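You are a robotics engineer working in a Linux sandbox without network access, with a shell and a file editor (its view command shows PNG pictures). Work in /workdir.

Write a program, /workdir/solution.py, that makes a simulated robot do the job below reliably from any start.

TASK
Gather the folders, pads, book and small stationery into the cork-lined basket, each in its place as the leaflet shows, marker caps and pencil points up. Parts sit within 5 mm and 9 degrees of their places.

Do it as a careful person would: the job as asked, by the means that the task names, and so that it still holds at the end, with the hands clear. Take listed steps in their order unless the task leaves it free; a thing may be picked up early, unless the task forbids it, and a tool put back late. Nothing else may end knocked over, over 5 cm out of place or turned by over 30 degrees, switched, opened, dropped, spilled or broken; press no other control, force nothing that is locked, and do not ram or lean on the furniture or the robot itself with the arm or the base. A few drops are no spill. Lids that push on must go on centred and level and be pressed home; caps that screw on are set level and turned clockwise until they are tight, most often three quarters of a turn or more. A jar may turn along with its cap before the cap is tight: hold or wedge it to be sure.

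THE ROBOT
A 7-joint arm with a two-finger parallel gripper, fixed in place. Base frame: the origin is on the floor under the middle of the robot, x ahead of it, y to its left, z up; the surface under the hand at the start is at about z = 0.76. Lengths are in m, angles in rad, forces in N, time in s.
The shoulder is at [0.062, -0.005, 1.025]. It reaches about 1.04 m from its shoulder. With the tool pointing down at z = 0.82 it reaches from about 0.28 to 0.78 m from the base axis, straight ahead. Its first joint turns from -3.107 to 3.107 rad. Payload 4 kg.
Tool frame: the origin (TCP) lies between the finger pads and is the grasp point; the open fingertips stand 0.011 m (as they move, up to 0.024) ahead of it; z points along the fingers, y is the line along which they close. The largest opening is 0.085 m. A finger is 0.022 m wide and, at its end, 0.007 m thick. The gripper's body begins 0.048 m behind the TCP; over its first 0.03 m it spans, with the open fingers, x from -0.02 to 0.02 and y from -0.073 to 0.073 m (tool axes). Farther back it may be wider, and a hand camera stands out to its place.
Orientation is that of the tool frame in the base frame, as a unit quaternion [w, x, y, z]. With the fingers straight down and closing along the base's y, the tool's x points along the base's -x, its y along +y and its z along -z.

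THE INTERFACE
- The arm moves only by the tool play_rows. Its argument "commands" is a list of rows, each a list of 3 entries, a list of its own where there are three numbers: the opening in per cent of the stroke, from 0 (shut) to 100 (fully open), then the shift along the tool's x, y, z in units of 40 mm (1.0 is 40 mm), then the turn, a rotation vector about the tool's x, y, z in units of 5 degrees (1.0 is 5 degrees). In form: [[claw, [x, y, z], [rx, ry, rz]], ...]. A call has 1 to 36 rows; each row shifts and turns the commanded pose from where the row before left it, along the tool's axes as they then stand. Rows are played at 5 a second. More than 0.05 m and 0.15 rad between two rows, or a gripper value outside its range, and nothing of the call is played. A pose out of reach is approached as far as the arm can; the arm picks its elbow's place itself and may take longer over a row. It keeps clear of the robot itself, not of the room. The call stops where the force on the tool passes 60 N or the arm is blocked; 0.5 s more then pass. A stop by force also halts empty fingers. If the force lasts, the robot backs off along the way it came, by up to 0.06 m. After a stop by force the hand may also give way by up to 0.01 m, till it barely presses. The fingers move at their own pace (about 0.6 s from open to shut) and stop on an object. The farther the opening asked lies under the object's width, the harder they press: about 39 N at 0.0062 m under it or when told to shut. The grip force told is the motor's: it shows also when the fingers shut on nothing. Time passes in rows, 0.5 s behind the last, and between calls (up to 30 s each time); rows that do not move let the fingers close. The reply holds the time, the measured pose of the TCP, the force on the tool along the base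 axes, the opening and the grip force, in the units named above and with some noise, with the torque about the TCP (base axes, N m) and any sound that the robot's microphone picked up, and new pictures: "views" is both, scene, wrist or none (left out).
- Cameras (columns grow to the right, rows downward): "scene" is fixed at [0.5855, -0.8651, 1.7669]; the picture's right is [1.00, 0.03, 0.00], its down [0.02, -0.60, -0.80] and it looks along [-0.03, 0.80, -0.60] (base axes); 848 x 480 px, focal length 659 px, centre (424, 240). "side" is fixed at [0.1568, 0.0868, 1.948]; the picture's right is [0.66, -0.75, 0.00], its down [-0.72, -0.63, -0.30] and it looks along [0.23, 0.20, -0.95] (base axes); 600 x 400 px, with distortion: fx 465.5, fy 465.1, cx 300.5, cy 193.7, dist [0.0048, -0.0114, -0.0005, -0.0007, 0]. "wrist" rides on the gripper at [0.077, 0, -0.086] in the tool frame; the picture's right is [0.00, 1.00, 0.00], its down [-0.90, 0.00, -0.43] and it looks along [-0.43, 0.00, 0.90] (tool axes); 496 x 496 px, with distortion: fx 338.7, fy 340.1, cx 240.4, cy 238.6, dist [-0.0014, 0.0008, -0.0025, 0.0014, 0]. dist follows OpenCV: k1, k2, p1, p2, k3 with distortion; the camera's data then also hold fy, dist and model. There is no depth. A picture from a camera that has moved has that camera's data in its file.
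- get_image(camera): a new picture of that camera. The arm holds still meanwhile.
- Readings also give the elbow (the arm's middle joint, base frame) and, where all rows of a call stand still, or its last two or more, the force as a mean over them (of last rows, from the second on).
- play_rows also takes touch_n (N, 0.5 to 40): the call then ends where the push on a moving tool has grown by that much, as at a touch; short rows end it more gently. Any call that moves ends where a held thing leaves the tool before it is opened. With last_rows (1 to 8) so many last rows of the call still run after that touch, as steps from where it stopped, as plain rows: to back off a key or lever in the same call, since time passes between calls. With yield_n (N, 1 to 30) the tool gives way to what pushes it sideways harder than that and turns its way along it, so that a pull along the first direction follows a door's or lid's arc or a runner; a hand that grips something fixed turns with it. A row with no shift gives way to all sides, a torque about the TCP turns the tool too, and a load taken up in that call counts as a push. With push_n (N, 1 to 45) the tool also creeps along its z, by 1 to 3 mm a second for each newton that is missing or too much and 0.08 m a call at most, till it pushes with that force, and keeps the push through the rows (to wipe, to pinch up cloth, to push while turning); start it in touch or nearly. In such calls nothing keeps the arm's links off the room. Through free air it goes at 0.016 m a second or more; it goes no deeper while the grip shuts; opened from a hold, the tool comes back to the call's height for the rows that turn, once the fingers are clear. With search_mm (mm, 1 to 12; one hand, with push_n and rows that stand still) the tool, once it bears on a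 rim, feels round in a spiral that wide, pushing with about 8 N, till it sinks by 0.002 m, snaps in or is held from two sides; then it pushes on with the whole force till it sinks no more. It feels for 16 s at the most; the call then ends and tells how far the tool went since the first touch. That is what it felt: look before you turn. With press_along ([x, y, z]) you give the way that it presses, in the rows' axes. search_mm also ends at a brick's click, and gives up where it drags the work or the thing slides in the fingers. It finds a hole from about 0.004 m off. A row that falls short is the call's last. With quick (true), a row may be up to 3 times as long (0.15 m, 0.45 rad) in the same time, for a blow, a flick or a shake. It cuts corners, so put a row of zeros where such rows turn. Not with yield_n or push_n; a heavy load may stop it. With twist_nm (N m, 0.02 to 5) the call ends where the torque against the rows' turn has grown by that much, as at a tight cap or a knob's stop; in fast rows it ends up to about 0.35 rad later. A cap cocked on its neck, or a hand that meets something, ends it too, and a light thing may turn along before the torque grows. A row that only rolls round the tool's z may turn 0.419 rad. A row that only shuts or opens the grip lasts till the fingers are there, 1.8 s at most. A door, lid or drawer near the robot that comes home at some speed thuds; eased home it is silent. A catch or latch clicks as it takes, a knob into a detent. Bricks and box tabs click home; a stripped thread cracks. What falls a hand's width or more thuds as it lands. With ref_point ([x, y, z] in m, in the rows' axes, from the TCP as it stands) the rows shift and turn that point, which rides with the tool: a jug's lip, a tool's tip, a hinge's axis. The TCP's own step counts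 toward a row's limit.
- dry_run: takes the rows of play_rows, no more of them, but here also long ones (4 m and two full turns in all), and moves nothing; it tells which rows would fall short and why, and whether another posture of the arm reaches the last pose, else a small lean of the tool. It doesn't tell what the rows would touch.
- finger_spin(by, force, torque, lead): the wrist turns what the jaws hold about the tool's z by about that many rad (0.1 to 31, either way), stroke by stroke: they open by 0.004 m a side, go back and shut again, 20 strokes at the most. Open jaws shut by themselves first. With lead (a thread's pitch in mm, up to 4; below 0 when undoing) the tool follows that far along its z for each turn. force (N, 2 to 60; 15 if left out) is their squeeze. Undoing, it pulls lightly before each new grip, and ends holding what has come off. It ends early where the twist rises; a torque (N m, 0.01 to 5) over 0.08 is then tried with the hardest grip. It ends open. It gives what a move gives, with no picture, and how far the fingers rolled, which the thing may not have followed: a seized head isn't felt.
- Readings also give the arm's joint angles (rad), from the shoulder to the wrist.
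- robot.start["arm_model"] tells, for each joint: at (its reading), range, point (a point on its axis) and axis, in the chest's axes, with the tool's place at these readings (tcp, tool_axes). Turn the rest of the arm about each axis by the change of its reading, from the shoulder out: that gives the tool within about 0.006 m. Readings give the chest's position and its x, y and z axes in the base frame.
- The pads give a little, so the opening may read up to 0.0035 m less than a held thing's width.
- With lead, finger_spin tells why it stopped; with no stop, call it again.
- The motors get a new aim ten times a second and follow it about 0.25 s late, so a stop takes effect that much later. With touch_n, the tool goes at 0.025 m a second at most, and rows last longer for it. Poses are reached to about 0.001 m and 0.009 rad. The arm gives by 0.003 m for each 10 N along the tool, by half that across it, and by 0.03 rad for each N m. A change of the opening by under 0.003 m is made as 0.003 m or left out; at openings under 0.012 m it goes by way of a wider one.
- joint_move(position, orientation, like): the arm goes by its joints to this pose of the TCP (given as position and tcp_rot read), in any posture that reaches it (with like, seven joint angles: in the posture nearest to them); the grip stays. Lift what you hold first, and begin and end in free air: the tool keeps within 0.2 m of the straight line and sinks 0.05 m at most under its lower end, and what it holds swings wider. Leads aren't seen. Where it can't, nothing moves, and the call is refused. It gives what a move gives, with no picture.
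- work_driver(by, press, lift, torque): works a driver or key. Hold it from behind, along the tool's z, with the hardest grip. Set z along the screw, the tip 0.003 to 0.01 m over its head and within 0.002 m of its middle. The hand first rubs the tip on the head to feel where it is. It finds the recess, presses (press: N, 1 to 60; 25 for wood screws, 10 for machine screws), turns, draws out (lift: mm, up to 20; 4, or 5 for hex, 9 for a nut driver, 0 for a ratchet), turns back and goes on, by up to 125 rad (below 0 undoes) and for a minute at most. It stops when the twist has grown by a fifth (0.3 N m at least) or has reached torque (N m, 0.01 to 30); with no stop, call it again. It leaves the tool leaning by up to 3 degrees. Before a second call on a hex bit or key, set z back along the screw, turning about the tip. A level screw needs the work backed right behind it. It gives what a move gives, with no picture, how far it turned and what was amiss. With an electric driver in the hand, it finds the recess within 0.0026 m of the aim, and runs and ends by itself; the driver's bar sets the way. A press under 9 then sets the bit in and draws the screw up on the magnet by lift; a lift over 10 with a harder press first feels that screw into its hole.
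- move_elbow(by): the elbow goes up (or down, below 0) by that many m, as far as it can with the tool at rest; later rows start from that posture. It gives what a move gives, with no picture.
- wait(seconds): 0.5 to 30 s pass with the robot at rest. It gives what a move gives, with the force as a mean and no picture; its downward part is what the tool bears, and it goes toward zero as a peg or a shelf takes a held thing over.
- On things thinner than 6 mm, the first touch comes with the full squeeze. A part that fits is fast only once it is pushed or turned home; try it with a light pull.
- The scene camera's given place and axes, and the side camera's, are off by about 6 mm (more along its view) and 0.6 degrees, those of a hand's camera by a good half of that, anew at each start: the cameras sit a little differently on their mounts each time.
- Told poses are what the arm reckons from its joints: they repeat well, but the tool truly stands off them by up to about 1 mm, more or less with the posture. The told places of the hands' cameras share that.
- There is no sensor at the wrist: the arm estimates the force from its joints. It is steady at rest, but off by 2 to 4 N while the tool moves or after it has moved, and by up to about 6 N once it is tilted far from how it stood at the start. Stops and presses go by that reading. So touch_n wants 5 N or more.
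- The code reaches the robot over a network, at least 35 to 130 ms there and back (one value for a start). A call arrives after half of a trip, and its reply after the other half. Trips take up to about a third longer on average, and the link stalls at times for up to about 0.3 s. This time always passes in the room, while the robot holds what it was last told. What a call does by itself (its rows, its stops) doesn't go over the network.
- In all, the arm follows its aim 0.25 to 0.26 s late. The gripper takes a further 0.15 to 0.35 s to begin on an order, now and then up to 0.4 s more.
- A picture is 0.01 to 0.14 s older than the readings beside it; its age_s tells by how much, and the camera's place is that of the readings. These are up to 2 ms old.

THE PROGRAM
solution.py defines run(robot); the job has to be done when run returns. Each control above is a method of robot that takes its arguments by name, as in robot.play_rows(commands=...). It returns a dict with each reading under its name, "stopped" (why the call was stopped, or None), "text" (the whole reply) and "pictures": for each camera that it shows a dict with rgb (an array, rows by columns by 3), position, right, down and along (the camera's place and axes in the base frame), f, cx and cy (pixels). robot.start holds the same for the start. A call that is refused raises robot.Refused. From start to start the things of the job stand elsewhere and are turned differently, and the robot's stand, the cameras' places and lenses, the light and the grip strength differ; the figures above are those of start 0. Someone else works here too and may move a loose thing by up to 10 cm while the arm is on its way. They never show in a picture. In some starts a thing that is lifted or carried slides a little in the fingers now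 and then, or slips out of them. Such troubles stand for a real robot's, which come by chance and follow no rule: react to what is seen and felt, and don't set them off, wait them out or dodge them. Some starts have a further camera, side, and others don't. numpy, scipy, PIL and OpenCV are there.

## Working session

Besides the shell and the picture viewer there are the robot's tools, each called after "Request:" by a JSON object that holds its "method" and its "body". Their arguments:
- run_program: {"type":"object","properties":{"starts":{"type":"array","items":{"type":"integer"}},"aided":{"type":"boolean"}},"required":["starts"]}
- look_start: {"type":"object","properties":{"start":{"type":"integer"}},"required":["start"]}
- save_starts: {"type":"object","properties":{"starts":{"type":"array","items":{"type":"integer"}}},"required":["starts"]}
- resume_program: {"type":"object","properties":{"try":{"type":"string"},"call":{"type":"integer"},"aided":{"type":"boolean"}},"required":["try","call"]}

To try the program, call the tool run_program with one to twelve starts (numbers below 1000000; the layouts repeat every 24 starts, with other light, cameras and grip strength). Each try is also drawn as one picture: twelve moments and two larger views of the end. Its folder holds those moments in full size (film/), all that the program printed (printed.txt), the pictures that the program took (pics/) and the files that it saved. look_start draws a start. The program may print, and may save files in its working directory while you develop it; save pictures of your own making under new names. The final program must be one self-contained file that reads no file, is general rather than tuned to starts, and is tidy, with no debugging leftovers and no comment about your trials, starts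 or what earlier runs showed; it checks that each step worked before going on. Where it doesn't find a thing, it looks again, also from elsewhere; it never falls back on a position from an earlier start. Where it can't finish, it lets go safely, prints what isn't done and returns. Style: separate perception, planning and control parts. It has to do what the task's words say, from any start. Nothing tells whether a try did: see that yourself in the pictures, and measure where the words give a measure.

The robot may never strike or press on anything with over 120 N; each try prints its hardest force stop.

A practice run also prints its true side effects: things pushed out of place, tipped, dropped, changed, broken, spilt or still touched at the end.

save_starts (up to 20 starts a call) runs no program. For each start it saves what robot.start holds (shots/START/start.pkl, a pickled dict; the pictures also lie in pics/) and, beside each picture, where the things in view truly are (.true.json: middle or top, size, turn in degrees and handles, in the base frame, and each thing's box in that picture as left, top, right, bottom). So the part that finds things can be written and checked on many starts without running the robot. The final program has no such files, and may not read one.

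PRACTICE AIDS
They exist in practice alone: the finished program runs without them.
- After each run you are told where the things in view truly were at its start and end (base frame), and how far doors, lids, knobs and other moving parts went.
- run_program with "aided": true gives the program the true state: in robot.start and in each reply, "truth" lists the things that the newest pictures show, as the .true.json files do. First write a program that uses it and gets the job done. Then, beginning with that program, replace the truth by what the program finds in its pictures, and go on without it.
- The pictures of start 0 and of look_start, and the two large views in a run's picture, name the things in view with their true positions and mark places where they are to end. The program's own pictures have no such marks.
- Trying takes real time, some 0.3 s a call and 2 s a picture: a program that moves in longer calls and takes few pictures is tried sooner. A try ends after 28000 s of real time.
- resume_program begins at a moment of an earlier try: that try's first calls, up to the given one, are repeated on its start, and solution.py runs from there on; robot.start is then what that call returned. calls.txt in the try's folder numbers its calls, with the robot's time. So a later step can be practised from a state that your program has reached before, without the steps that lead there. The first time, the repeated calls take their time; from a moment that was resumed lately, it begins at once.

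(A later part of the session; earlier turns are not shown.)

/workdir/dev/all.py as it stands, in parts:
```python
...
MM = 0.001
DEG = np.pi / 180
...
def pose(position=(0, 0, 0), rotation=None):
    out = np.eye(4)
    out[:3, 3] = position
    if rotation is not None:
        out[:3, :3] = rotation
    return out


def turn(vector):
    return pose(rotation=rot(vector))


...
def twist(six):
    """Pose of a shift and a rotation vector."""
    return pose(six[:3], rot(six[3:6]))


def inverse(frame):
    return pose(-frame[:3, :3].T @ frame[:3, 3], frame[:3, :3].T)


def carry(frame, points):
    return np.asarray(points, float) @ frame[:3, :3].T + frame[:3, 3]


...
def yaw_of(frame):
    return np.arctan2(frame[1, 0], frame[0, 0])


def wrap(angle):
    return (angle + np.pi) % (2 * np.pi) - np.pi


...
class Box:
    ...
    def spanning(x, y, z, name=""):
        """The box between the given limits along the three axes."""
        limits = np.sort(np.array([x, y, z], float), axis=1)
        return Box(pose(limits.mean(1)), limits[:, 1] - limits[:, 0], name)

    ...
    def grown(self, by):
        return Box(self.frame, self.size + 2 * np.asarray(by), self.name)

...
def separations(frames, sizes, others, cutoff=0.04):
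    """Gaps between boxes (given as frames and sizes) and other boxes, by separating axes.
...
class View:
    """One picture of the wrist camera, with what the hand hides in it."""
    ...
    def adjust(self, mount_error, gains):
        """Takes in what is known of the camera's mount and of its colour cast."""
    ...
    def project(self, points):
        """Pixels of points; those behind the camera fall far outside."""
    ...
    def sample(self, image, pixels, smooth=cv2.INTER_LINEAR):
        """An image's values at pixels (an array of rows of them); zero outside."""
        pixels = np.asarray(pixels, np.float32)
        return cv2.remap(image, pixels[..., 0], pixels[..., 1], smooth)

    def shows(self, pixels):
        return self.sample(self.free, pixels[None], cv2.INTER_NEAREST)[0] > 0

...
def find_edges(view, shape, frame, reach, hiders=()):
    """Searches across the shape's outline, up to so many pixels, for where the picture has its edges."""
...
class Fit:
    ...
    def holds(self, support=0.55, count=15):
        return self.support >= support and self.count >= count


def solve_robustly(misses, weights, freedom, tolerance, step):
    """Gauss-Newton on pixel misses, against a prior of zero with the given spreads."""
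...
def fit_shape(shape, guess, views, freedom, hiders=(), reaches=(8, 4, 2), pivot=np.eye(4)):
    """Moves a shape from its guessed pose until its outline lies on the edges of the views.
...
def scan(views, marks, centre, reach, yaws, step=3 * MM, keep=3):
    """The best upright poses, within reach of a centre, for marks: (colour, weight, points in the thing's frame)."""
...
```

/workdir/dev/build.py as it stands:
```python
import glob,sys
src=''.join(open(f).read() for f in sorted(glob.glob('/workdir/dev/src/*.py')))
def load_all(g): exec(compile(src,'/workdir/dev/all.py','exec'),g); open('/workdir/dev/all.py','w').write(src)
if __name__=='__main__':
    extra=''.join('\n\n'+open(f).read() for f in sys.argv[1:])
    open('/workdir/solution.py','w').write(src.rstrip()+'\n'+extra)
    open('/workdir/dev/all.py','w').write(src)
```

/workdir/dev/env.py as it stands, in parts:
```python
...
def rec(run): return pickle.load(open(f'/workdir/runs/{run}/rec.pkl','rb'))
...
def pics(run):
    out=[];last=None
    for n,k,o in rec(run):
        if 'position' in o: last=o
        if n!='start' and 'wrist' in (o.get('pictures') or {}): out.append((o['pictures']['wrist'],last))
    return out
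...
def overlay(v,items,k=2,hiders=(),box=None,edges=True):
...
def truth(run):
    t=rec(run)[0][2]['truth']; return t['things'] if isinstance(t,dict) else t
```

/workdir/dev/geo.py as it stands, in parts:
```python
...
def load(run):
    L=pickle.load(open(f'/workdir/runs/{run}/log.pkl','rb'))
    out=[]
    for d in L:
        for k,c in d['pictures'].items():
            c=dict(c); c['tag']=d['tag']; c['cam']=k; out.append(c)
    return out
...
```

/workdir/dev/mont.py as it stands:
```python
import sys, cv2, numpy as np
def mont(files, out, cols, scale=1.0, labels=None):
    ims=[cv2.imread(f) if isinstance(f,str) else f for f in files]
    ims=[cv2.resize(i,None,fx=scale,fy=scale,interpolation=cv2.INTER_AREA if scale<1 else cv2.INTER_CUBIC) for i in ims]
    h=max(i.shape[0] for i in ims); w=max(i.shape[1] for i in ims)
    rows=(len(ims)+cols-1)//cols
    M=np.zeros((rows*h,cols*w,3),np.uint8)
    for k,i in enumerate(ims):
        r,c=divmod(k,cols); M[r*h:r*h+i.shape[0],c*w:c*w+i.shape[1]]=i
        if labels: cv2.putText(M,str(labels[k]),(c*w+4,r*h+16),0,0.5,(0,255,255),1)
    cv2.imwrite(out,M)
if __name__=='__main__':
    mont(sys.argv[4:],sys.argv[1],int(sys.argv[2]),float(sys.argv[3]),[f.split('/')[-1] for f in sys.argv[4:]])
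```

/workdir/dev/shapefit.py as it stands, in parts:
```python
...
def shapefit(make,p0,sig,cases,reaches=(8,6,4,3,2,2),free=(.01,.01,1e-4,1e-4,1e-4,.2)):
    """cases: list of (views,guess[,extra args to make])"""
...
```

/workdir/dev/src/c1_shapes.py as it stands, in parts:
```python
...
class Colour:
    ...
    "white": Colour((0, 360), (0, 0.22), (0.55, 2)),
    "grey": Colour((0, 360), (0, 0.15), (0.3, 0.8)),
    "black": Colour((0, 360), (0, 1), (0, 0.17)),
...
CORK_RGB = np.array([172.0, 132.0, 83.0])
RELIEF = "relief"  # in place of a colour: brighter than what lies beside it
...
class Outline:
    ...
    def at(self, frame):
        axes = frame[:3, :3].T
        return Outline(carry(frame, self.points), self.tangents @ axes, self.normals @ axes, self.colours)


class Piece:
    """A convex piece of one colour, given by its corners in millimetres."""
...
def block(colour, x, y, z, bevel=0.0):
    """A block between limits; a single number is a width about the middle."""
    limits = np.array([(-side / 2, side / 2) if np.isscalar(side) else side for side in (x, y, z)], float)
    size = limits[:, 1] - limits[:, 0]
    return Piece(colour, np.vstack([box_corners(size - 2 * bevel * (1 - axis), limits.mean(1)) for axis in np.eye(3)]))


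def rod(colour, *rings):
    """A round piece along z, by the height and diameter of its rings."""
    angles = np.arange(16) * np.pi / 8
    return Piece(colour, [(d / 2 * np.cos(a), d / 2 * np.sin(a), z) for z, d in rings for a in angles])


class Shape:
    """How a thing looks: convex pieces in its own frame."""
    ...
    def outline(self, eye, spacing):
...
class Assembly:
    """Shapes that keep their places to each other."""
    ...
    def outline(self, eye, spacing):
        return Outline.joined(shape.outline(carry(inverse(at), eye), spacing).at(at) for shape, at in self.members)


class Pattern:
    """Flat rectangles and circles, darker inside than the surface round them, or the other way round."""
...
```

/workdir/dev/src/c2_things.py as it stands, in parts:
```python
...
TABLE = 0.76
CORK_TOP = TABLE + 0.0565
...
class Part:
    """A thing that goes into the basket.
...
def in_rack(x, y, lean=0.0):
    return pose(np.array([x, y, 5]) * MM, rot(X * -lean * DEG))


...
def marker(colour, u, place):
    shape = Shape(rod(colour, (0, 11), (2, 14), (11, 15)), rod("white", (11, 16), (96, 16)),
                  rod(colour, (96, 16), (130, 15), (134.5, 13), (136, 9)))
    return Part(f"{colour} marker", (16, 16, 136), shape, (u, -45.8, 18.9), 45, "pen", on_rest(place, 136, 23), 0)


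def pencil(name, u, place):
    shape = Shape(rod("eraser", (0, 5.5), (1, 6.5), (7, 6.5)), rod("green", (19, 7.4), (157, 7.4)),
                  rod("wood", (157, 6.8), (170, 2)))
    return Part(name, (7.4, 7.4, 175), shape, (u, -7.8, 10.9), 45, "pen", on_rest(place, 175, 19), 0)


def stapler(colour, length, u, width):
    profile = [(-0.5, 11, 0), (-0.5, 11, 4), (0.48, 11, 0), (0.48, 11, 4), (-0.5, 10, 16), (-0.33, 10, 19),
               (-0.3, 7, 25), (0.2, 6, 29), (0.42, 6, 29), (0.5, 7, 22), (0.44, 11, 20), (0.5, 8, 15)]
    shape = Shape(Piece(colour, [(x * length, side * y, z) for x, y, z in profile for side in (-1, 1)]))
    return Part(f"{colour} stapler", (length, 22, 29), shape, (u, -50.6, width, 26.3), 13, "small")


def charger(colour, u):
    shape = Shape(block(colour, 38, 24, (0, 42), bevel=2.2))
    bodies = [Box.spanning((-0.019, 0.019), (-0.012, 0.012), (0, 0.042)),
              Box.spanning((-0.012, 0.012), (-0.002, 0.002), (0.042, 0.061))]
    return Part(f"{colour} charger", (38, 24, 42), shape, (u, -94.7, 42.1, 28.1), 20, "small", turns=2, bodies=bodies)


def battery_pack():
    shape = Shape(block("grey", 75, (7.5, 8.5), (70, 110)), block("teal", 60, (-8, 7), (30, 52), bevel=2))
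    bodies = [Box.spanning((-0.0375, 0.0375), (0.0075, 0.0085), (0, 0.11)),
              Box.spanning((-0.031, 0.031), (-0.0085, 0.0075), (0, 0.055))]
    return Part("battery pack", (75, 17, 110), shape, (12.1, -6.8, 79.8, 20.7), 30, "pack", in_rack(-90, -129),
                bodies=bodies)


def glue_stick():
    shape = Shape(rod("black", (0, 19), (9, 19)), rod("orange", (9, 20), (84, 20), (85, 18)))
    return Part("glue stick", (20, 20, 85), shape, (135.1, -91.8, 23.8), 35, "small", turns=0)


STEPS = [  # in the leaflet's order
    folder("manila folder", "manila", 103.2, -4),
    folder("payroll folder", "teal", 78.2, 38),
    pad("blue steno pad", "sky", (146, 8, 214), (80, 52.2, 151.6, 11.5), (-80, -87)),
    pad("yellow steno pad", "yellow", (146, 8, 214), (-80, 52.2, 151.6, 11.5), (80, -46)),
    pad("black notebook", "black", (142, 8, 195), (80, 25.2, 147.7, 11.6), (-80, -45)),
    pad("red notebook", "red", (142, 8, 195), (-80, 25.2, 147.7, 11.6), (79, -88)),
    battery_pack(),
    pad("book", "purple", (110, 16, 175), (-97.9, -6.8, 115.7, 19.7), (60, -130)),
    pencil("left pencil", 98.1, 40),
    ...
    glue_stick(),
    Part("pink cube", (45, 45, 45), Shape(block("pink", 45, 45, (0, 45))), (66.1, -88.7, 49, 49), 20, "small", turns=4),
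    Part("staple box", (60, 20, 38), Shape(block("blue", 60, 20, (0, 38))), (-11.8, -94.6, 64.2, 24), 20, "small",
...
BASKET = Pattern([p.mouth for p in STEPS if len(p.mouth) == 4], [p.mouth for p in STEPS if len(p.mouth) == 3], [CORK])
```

View /workdir/dev/a.png

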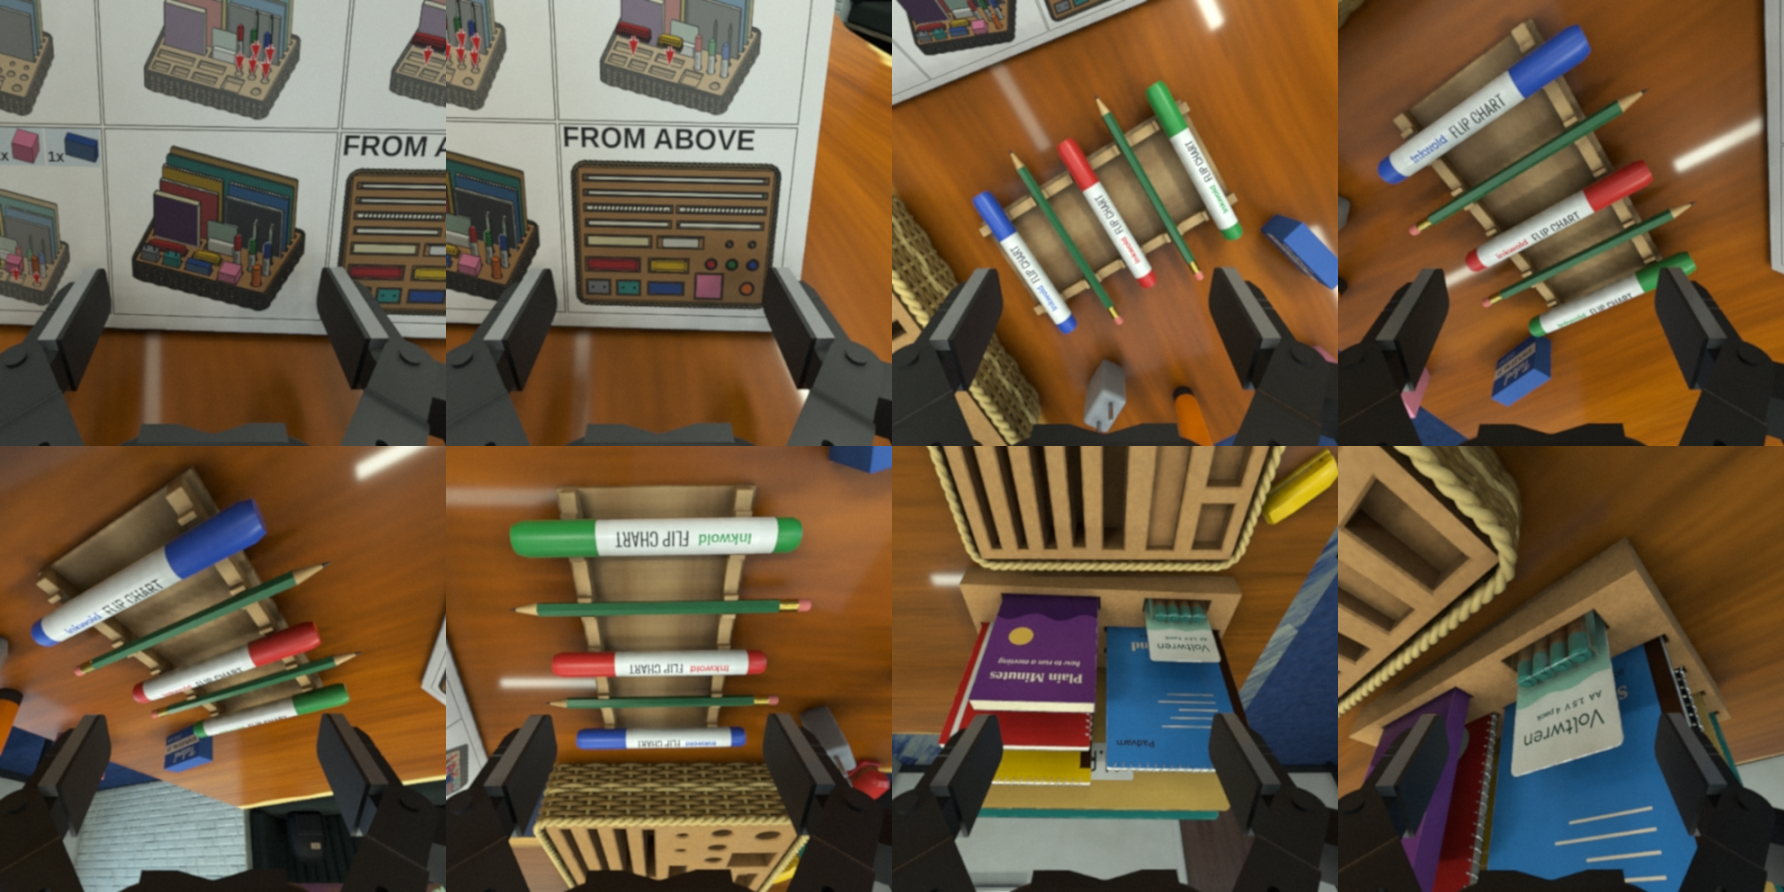

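```bash
cd /workdir && python3 - <<'E'
p='/workdir/dev/src/c2_things.py';s=open(p).read()
s=s.replace('''    shape = Shape(rod(colour, (0, 11), (2, 14), (11, 15)), rod("white", (11, 16), (96, 16)),
                  rod(colour, (96, 16), (130, 15), (134.5, 13), (136, 9)))''','''    shape = Shape(rod(colour, (0, 12), (2.5, 15), (12, 16.2)), rod("white", (12, 16.2), (96.3, 16.2)),
                  rod(colour, (96.3, 16.4), (130, 16.4), (134, 15), (136, 12)))''')
s=s.replace('''    shape = Shape(rod("eraser", (0, 5.5), (1, 6.5), (7, 6.5)), rod("green", (19, 7.4), (157, 7.4)),
                  rod("wood", (157, 6.8), (170, 2)))''','''    shape = Shape(rod("eraser", (0, 5), (1, 6), (5, 6)), rod("green", (18.3, 7), (156.5, 7)),
                  rod("wood", (156.5, 6.6), (170, 1.6)))''')
s=s.replace('''    profile = [(-0.5, 11, 0), (-0.5, 11, 4), (0.48, 11, 0), (0.48, 11, 4), (-0.5, 10, 16), (-0.33, 10, 19),
               (-0.3, 7, 25), (0.2, 6, 29), (0.42, 6, 29), (0.5, 7, 22), (0.44, 11, 20), (0.5, 8, 15)]
    shape = Shape(Piece(colour, [(x * length, side * y, z) for x, y, z in profile for side in (-1, 1)]))''','''    end = length / 2
    profile = [(-end, 11, 0), (-end, 11, 4), (end - 3, 11, 0), (end - 3, 11, 4), (1 - end, 8.2, 19.5),
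               (-0.69 * end, 10.9, 22.5), (0.22 * end, 7.5, 28.5), (0.81 * end, 6.1, 29.8), (end - 0.5, 6.9, 24),
               (end - 7.3, 11, 23.5), (end, 6.2, 14.6)]
    shape = Shape(Piece(colour, [(x, side * y, z) for x, y, z in profile for side in (-1, 1)]))''')
s=s.replace('block(colour, 38, 24, (0, 42), bevel=2.2)','block(colour, 37.8, 23.6, (0, 42.5), bevel=1.7)')
s=s.replace('''Shape(rod("black", (0, 19), (9, 19)), rod("orange", (9, 20), (84, 20), (85, 18)))
    return Part("glue stick", (20, 20, 85)''','''Shape(rod("black", (0, 20.6), (11.4, 20.6)), rod("orange", (11.4, 21.3), (84.5, 21.3), (85.5, 19.3)))
    return Part("glue stick", (21, 21, 85.5)''')
s=s.replace('(45, 45, 45), Shape(block("pink", 45, 45, (0, 45)))','(45, 45, 41.6), Shape(block("pink", 45, 45, (0, 41.6)))')
s=s.replace('''Shape(block("grey", 75, (7.5, 8.5), (70, 110)), block("teal", 60, (-8, 7), (30, 52), bevel=2))''','''Shape(block("card", 75, (7.5, 8.3), (0, 110), bevel=0.3))''')
s=s.replace('in_rack(-90, -129)','in_rack(-90, -130)').replace('(-80, -45))','(-80, -46))').replace('(-80, -87))','(-80, -87.5))').replace('(60, -130))','(59.5, -129.7))').replace('(79, -88))','(79.3, -88.3))')
s+='''
RACKED = [part for part in STEPS if part.kind in ("flat", "pack")]
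PENS = [part for part in STEPS if part.kind == "pen"]
LEAFLET_LEAN = turn(X * -30 * DEG)
LEAFLET = Assembly([(Shape(block("paper", 420, (0, 1), (0, 300))), LEAFLET_LEAN)])


def solid(name, x, y, z):
    return Box.spanning(*np.array([x, y, z]) * MM, name)


FIXTURES = {
    "basket": [solid("cork", (-178, 178), (-133, 133), (-56, 0))]
    + [solid("rim", (-181, 181), (side * 123, side * 136), (-56, 4)) for side in (-1, 1)]
    + [solid("rim", (side * 168, side * 181), (-136, 136), (-56, 4)) for side in (-1, 1)],
    "rack": [solid("rack", (-168, 168), (-157, 67), (0, 35))],
    "pen rest": [solid("pen rest", (-46, 46), (-102, 102), (0, 6))]
    + [solid("rail", (side * 36, side * 45), (-102, 102), (0, 24)) for side in (-1, 1)],
    "leaflet": [solid("leaflet", (-215, 215), (-5, 10), (0, 305)).at(LEAFLET_LEAN),
                solid("leaflet", (-215, 215), (150, 260), (0, 250))],
}
'''
open(p,'w').write(s)
p='/workdir/dev/src/c1_shapes.py';s=open(p).read()
s=s.replace('''    "grey": Colour''','''    "paper": Colour((0, 360), (0, 0.16), (0.42, 2)),
    "card": Colour((50, 170), (0, 0.36), (0.3, 2)),
    "grey": Colour''')
open(p,'w').write(s)
E
cat > dev/src/d3_scene.py <<'E'


# ======================================================================================
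# Perception: where the things are
# ======================================================================================

ON_TABLE = (0.01, 0.01, 1e-4, 1e-4, 1e-4, 0.15)
ALL_ROUND = np.arange(0, 360, 2) * DEG


class Scene:
    """What is known of the things' poses, by fixture name or by part."""

    def __init__(self):
        self.at = {}
        self.placed = set()

    def seat(self, part):
        return self.at["basket"] @ part.seat

    def move(self, fixture, frame):
        """Notes a fixture's new pose; what stands in it goes along."""
        riders = [part for part in STEPS if self.holder(part) == fixture]
        for part in riders:
            self.at[part] = frame @ inverse(self.at[fixture]) @ self.at[part]
        self.at[fixture] = frame

    def holder(self, part):
        """The fixture in which the part stands, if any."""
        if part in self.placed:
            return "basket"
        fixture = "pen rest" if part.kind == "pen" else "rack"
        if part.home is not None and part in self.at and fixture in self.at:
            middle = Z * part.size[2] / 2
            if np.linalg.norm(carry(self.at[part], middle) - carry(self.at[fixture] @ part.home, middle)) < 0.03:
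                return fixture
        return None

    def boxes(self, without=()):
        found = []
        for thing, frame in self.at.items():
            if thing not in without:
                found += [box.at(frame) for box in (FIXTURES[thing] if isinstance(thing, str) else thing.bodies)]
        return found

    def hiders(self, without=()):
        """The boxes that may hide a thing from the camera."""
        return [box for box in self.boxes(without) if box.name != "rail"]


def points_inside(piece):
    corners = piece.corners[np.linspace(0, len(piece.corners) - 1, 12).astype(int)]
    middle = piece.corners.mean(0)
    return np.vstack([middle + share * (corners - middle) for share in (0.3, 0.7)])


def points_round(low, high, height, count=6):
    """Points on a level rectangle."""
    xs, ys = np.linspace(low[0], high[0], count), np.linspace(low[1], high[1], count)
    return np.array([(x, y, height) for x in xs for y in ys if x in xs[[0, -1]] or y in ys[[0, -1]]])


def best_fit(shape, guesses, views, freedom, hiders=lambda guess: (), reaches=(8, 4, 2)):
    fits = [fit_shape(shape, guess, views, freedom, hiders(guess), reaches) for guess in guesses]
    return max(fits, key=lambda fit: fit.support * min(1, fit.count / 40))


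def search_basket(scene, views, centre, reach, yaws=ALL_ROUND):
    """Finds the basket by the pattern of the pockets in its cork."""
    groups = Pattern(BASKET.rectangles[:6]), Pattern(BASKET.rectangles[6:]), Pattern([], BASKET.circles)
    marks = []
    for group in groups + (Pattern([], [], BASKET.borders),):
        edges = group.outline(None, 0.02)
        marks += [(RELIEF, side, edges.points - side * 4 * MM * edges.normals) for side in (1, -1)]
    guesses = [frame for _, frame in scan(views, marks, np.r_[centre[:2], CORK_TOP], reach, yaws, keep=6)]

    def contents(guess):
        return [body.at(guess @ part.seat).grown(2 * MM) for part in scene.placed for body in part.bodies]

    return best_fit(BASKET, guesses, views, (0.01, 0.01, 0.005, 0.002, 0.002, 0.05), contents)


def calibrate(views, basket):
    """The error of the camera's mount, from views of the basket; also gives the basket's pose."""
    step = np.zeros(12)
    for reach in (10, 5, 2, 2):
        for view in views:
            view.adjust(twist(step[:6]), (1, 1, 1))
        sightings = [find_edges(view, BASKET, basket @ twist(step[6:]), reach) for view in views]

        def misses(trial):
            frame, mount = basket @ twist(trial[6:]), twist(trial[:6])
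            return np.concatenate([s.misses(frame, s.view.told @ mount) for s in sightings])

        weights = np.concatenate([s.weights for s in sightings])
        freedom = [0.03] * 3 + [0.06] * 3 + [0.05, 0.05, 0.02, 0.003, 0.003, 0.1]
        step, _ = solve_robustly(misses, weights, freedom, max(0.7, reach / 4), step)
    support = np.sum(np.abs(misses(step)) < 1) / max(1, sum(s.expected for s in sightings))
    return twist(step[:6]), Fit(basket @ twist(step[6:]), support, len(weights), np.zeros(6))


def colour_gains(views, basket):
    """Factors for red, green and blue that give the cork its usual colour."""
    edges = Pattern(BASKET.rectangles).outline(None, 0.01)
    cork = carry(basket, edges.points - 4 * MM * edges.normals)
    samples = []
    for view in views:
        pixels = view.project(cork)
        samples.append(view.sample(view.raw, pixels[None])[0][view.shows(pixels)])
    return CORK_RGB / np.median(np.vstack(samples), axis=0)


def search_holder(fixture, parts, views, centre, reach, yaws):
    """Finds the rack or the pen rest by the parts that are still in it."""
    marks = []
    for part in parts:
        for piece in part.shape.pieces:
            inside = points_inside(piece)
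            if fixture == "rack":
                inside[:, 2] = np.maximum(inside[:, 2], part.size[2] - (0.03 if piece.colour != "white" else 0))
            inside = carry(part.home, inside)
            beside = np.vstack([inside[::2] + Y * 0.016, inside[1::2] - Y * 0.016])
            marks += [(piece.colour, 1, inside), (piece.colour, -0.7, beside)]
    guesses = [frame for _, frame in scan(views, marks, np.r_[centre[:2], TABLE], reach, yaws, keep=4)]

    def members(guess):
        bodies = [body.grown(-0.4 * MM).at(guess @ part.home) for part in parts for body in part.bodies]
        return bodies + [FIXTURES["rack"][0].at(guess)] if fixture == "rack" else []

    return best_fit(Assembly((part.shape, part.home) for part in parts), guesses, views, ON_TABLE, members)


def search_leaflet(views, centre, reach, yaws):
    def border(inset):
        sheet = points_round((-0.21 + inset, inset), (0.21 - inset, 0.3 - inset), 0, 9)
        return carry(LEAFLET_LEAN, sheet[:, [0, 2, 1]])

    marks = [("paper", 1, border(6 * MM)), ("paper", -1, border(-10 * MM))]
    guesses = [frame for _, frame in scan(views, marks, np.r_[centre[:2], TABLE], reach, yaws, step=6 * MM)]
    return best_fit(LEAFLET, guesses, views, (0.02, 0.02, 0.003, 0.02, 1e-4, 0.1), reaches=(14, 8, 4, 3))


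def search_part(scene, part, views, centre, reach):
    """Finds a part that stands on the table."""
    piece = max(part.shape.pieces, key=lambda p: np.ptp(p.corners, axis=0).prod())
    inside = points_inside(piece)
    low, high = piece.corners.min(0) - 7 * MM, piece.corners.max(0) + 7 * MM
    ring = points_round(low, high, part.size[2] * 0.8)
    marks = [(piece.colour, 1, inside), (piece.colour, -1, ring)]
    if piece.colour == "orange":
        top, ring = points_round(low / 4, high / 4, part.size[2], 3), points_round(low, high, part.size[2])
        marks += [(key, sign, points) for key in ("bright orange", RELIEF) for sign, points in ((1, top), (-1, ring))]
    yaws = np.arange(0, 360 / max(part.turns, 2), 10) * DEG if part.turns else [0.0]
    others = scene.boxes(without=[part])
    guesses = []
    for _, frame in scan(views, marks, np.r_[centre[:2], TABLE], reach, yaws, keep=8):
        body = part.bodies[0].grown(-4 * MM).at(frame)
        if len(guesses) < 4 and (not others or separations(body.frame[None], body.size[None], others).min() > 0):
            guesses += [frame, frame @ turn(Z * np.pi)] if part.turns == 1 else [frame]
    if not guesses:
        return Fit(np.eye(4), 0, 0, np.zeros(6))
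    return best_fit(part.shape, guesses, views, ON_TABLE, lambda guess: scene.hiders(without=[part]))
E
cat > dev/t5.py <<'E'
from env import *
cal=pickle.load(open('dev/cal.pkl','rb'));out={}
ims=[]
for s in (0,1,3,5,8,10):
    C,B=twist(cal[s][0]),cal[s][1];V=[View(p,0.0853,C) for p,o in pics(f'006_start{s}')[:-1]]
    g=colour_gains(V[:1],B)
    for v in V: v.adjust(C,g)
    T=truth(f'006_start{s}');sc=Scene();sc.at['basket']=B;y0=yaw_of(B);t=time.time();line=f'{s} gains {g.round(2)} '
    def err(part,f):
        c=carry(f,Z*part.size[2]/2);k=min(T,key=lambda t:np.linalg.norm(np.array(t['centre'][:2])-c[:2]));d=(c[:2]-k['centre'][:2])*1000
        return '' if abs(d).max()>30 else '(%.1f %.1f %d)'%(*d,np.degrees(wrap(yaw_of(f)-k['yaw']*DEG)) if part.kind!='pen' else 0)
    f=search_holder('rack',RACKED,V[1:2],carry(B,[-.3,0,0]),.25,y0+np.arange(40,141,2)*DEG);sc.at['rack']=f.frame;line+='rack %.2f %s '%(f.support,err(RACKED[2],f.frame@RACKED[2].home))
    for p in RACKED: sc.at[p]=f.frame@p.home
    f=search_holder('pen rest',PENS,V[-4:-2],carry(B,[.33,0,0]),.25,y0+np.arange(40,141,2)*DEG);sc.at['pen rest']=f.frame;line+='pens %.2f %s '%(f.support,err(PENS[2],f.frame@PENS[2].home))
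    for p in PENS: sc.at[p]=f.frame@p.home
    f=search_leaflet(V,carry(B,[.35,.2,0]),.25,y0+np.arange(-50,51,3)*DEG);sc.at['leaflet']=f.frame;line+='leaflet %.2f %d %s %d'%(f.support,f.count,carry(inverse(B),f.frame[:3,3]).round(2),np.degrees(yaw_of(f.frame)-y0))
    print(line,'%.1fs'%(time.time()-t));line='   ';t=time.time()
    for p in STEPS[13:]:
        f=search_part(sc,p,V,carry(B,[.1,-.1,0]),.55);line+='%s %.2f %s '%(p.name[:8],f.support,err(p,f.frame))
        if f.holds(.4): sc.at[p]=f.frame
    print(line,'%.1fs'%(time.time()-t));out[s]={(k if isinstance(k,str) else k.name):v for k,v in sc.at.items()}
    for i in (-4,-2): ims.append(overlay(V[i],[(p.shape,sc.at[p]) for p in STEPS if p in sc.at]+[(LEAFLET,sc.at['leaflet'])],1))
mont(ims,'dev/a.png',4,0.9);pickle.dump(out,open('dev/scenes.pkl','wb'))
E
python3 dev/t5.py
```

```text
0 gains [0.94 0.93 0.96] rack 0.54 (-0.6 0.1 0) pens 0.81 (0.6 -0.3 0) leaflet 0.91 345 [ 0.43  0.14 -0.05] 0 2.1s
   yellow s 0.81 (1.1 -0.3 0) red stap 0.88 (-0.3 -1.1 0) teal cha 0.69  grey cha 0.72 (0.2 -0.4 0) glue sti 0.65  pink cub 0.95  staple b 0.58   6.6s
1 gains [1.02 1.   1.04] rack 0.54 (-0.5 0.4 0) pens 0.86 (-0.8 0.1 0) leaflet 0.85 273 [ 0.44  0.15 -0.05] 0 1.8s
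   yellow s 0.87 (-1.0 -1.0 0) red stap 0.88 (-1.8 -0.9 0) teal cha 0.79  grey cha 0.64 (-0.6 0.0 -1) glue sti 0.76  pink cub 0.94  staple b 0.84   5.4s
3 gains [0.98 1.   0.95] rack 0.55 (0.2 0.5 0) pens 0.80 (-0.8 -1.3 0) leaflet 0.83 330 [ 0.41  0.15 -0.05] -4 1.9s
   yellow s 0.89 (-0.1 -1.5 -1) red stap 0.80 (-0.2 -0.4 0) teal cha 0.87  grey cha 0.93 (-0.1 -1.7 177) glue sti 0.68  pink cub 0.86  staple b 0.57   5.4s
5 gains [0.99 1.   1.03] rack 0.56 (1.2 0.6 0) pens 0.76 (-0.6 -0.2 0) leaflet 0.83 371 [ 0.28  0.17 -0.05] -8 1.7s
   yellow s 0.87 (0.6 1.1 0) red stap 0.86 (-1.2 -0.3 0) teal cha 0.91  grey cha 0.70 (-0.6 -0.3 -179) glue sti 0.50  pink cub 0.91  staple b 0.36   5.4s
8 gains [0.94 0.89 0.85] rack 0.58 (0.1 1.1 0) pens 0.73 (-1.4 0.3 0) leaflet 0.87 236 [ 0.39  0.15 -0.05] -3 1.7s
   yellow s 0.87 (-0.9 -0.3 0) red stap 0.83 (-1.7 0.9 0) teal cha 0.85  grey cha 0.72 (-1.3 0.1 -178) glue sti 0.70  pink cub 0.95  staple b 0.75   5.5s
10 gains [0.99 0.96 0.91] rack 0.60 (-1.9 -0.0 0) pens 0.80 (0.6 1.4 0) leaflet 0.66 335 [ 0.4   0.14 -0.05] 0 1.8s
   yellow s 0.76 (-2.5 0.4 0) red stap 0.77 (-0.8 0.5 0) teal cha 0.77  grey cha 0.71 (-1.7 -0.1 0) glue sti 0.74  pink cub 0.95  staple b 0.76   4.9s
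```

View /workdir/dev/a.png

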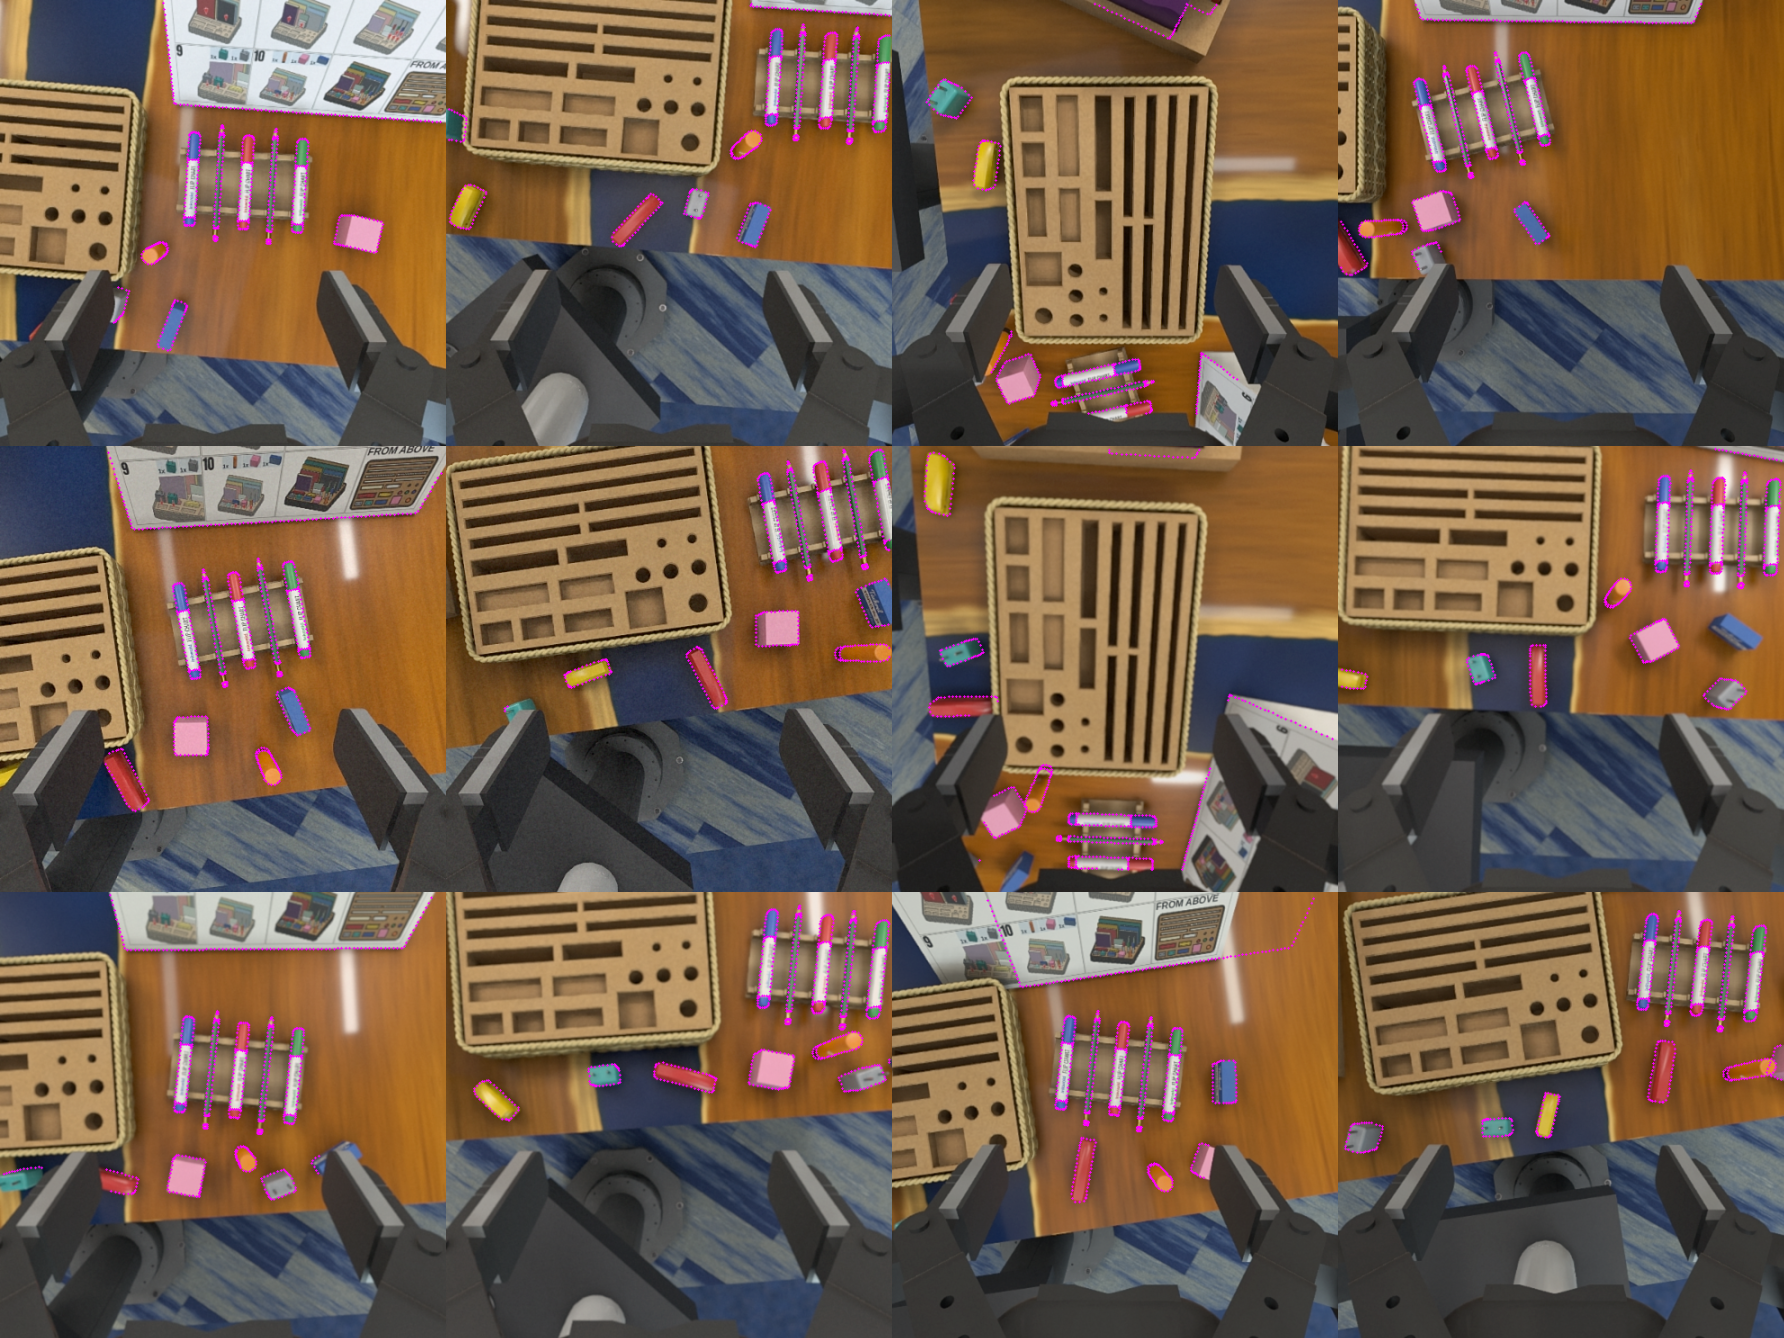

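```bash
cd /workdir
cat > dev/t4.py <<'E'
from env import *
R=rec('006_start3');last=R[0][2]
for n,k,o in R[1:]:
    if 'time' in o and 'joint angles' in o:
        if n=='joint_move': print(round(o['time']-last['time'],2),(np.array(o['joint angles'])-last['joint angles']).round(2),(np.array(o['joint angles'])-k['like']).round(2))
        last=o
print(R[2][2]['text']);print(R[0][2]['arm_model']['range'])
E
python3 dev/t4.py
```

```text
5.4 [-0.59  0.1   0.3   0.07 -0.08 -0.61 -1.58] [ 0.02 -0.    0.03  0.   -0.01  0.    0.01]
2.9 [ 0.62  0.21 -0.06 -0.43  0.31  0.29 -0.71] [-0.02  0.   -0.03 -0.    0.02 -0.   -0.01]
3.5 [-0.61  0.22  0.08 -0.2  -0.15  0.34 -0.87] [ 0.02 -0.    0.05  0.01 -0.03 -0.01  0.01]
5.4 [-0.02  0.17 -0.07 -0.39 -0.1   0.14  1.53] [-0.    0.   -0.02 -0.    0.02  0.   -0.01]
5.7 [-0.09 -0.15  0.01  0.3  -0.25 -0.03  1.62] [-0.   -0.   -0.01  0.01  0.01 -0.01 -0.01]
3.4 [-0.61 -0.27  0.01  0.46 -0.08 -0.53 -0.85] [-0.    0.   -0.   -0.01  0.    0.01 -0.  ]
1.9 [-0.33  0.15  0.01 -0.25 -0.08  0.21  0.29] [ 0.    0.    0.   -0.01 -0.    0.01 -0.  ]
3.3 [ 0.49 -0.74 -0.03  0.93  0.13 -0.35 -0.46] [-0.03  0.   -0.03 -0.   -0.01  0.    0.01]
4.5 [ 1.05  0.   -0.04 -0.    0.51 -0.01 -1.25] [-0.07  0.   -0.06 -0.   -0.01 -0.    0.01]
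time: 7.9
position: [0.5009, 0.3109, 1.1197]
tcp_rot: [-0.072, 0.923, 0.317, 0.209]
wrist_force: [0.1, -0.6, 0.8]
moment: [0.08, 0.04, -0.12]
grip_width: 0.0851
grip_force: 0.1
joint angles: [0.62, 0.225, 0.031, 1.461, -0.044, 1.012, 0.086]
elbow: [0.1398, 0.0501, 1.435]
chest position: [0.0, -0.0002, 1.0248]
chest axes: [[1.0, 0.0, 0.0], [0.0, 1.0, 0.0], [0.0, 0.0, 1.0]]
[[-3.05433, 3.05433], [-2.19911, 2.19911], [-3.05433, 3.05433], [0.03491, 2.53073], [-3.05433, 3.05433], [-2.04204, 2.04204], [-3.05433, 3.05433]]
```

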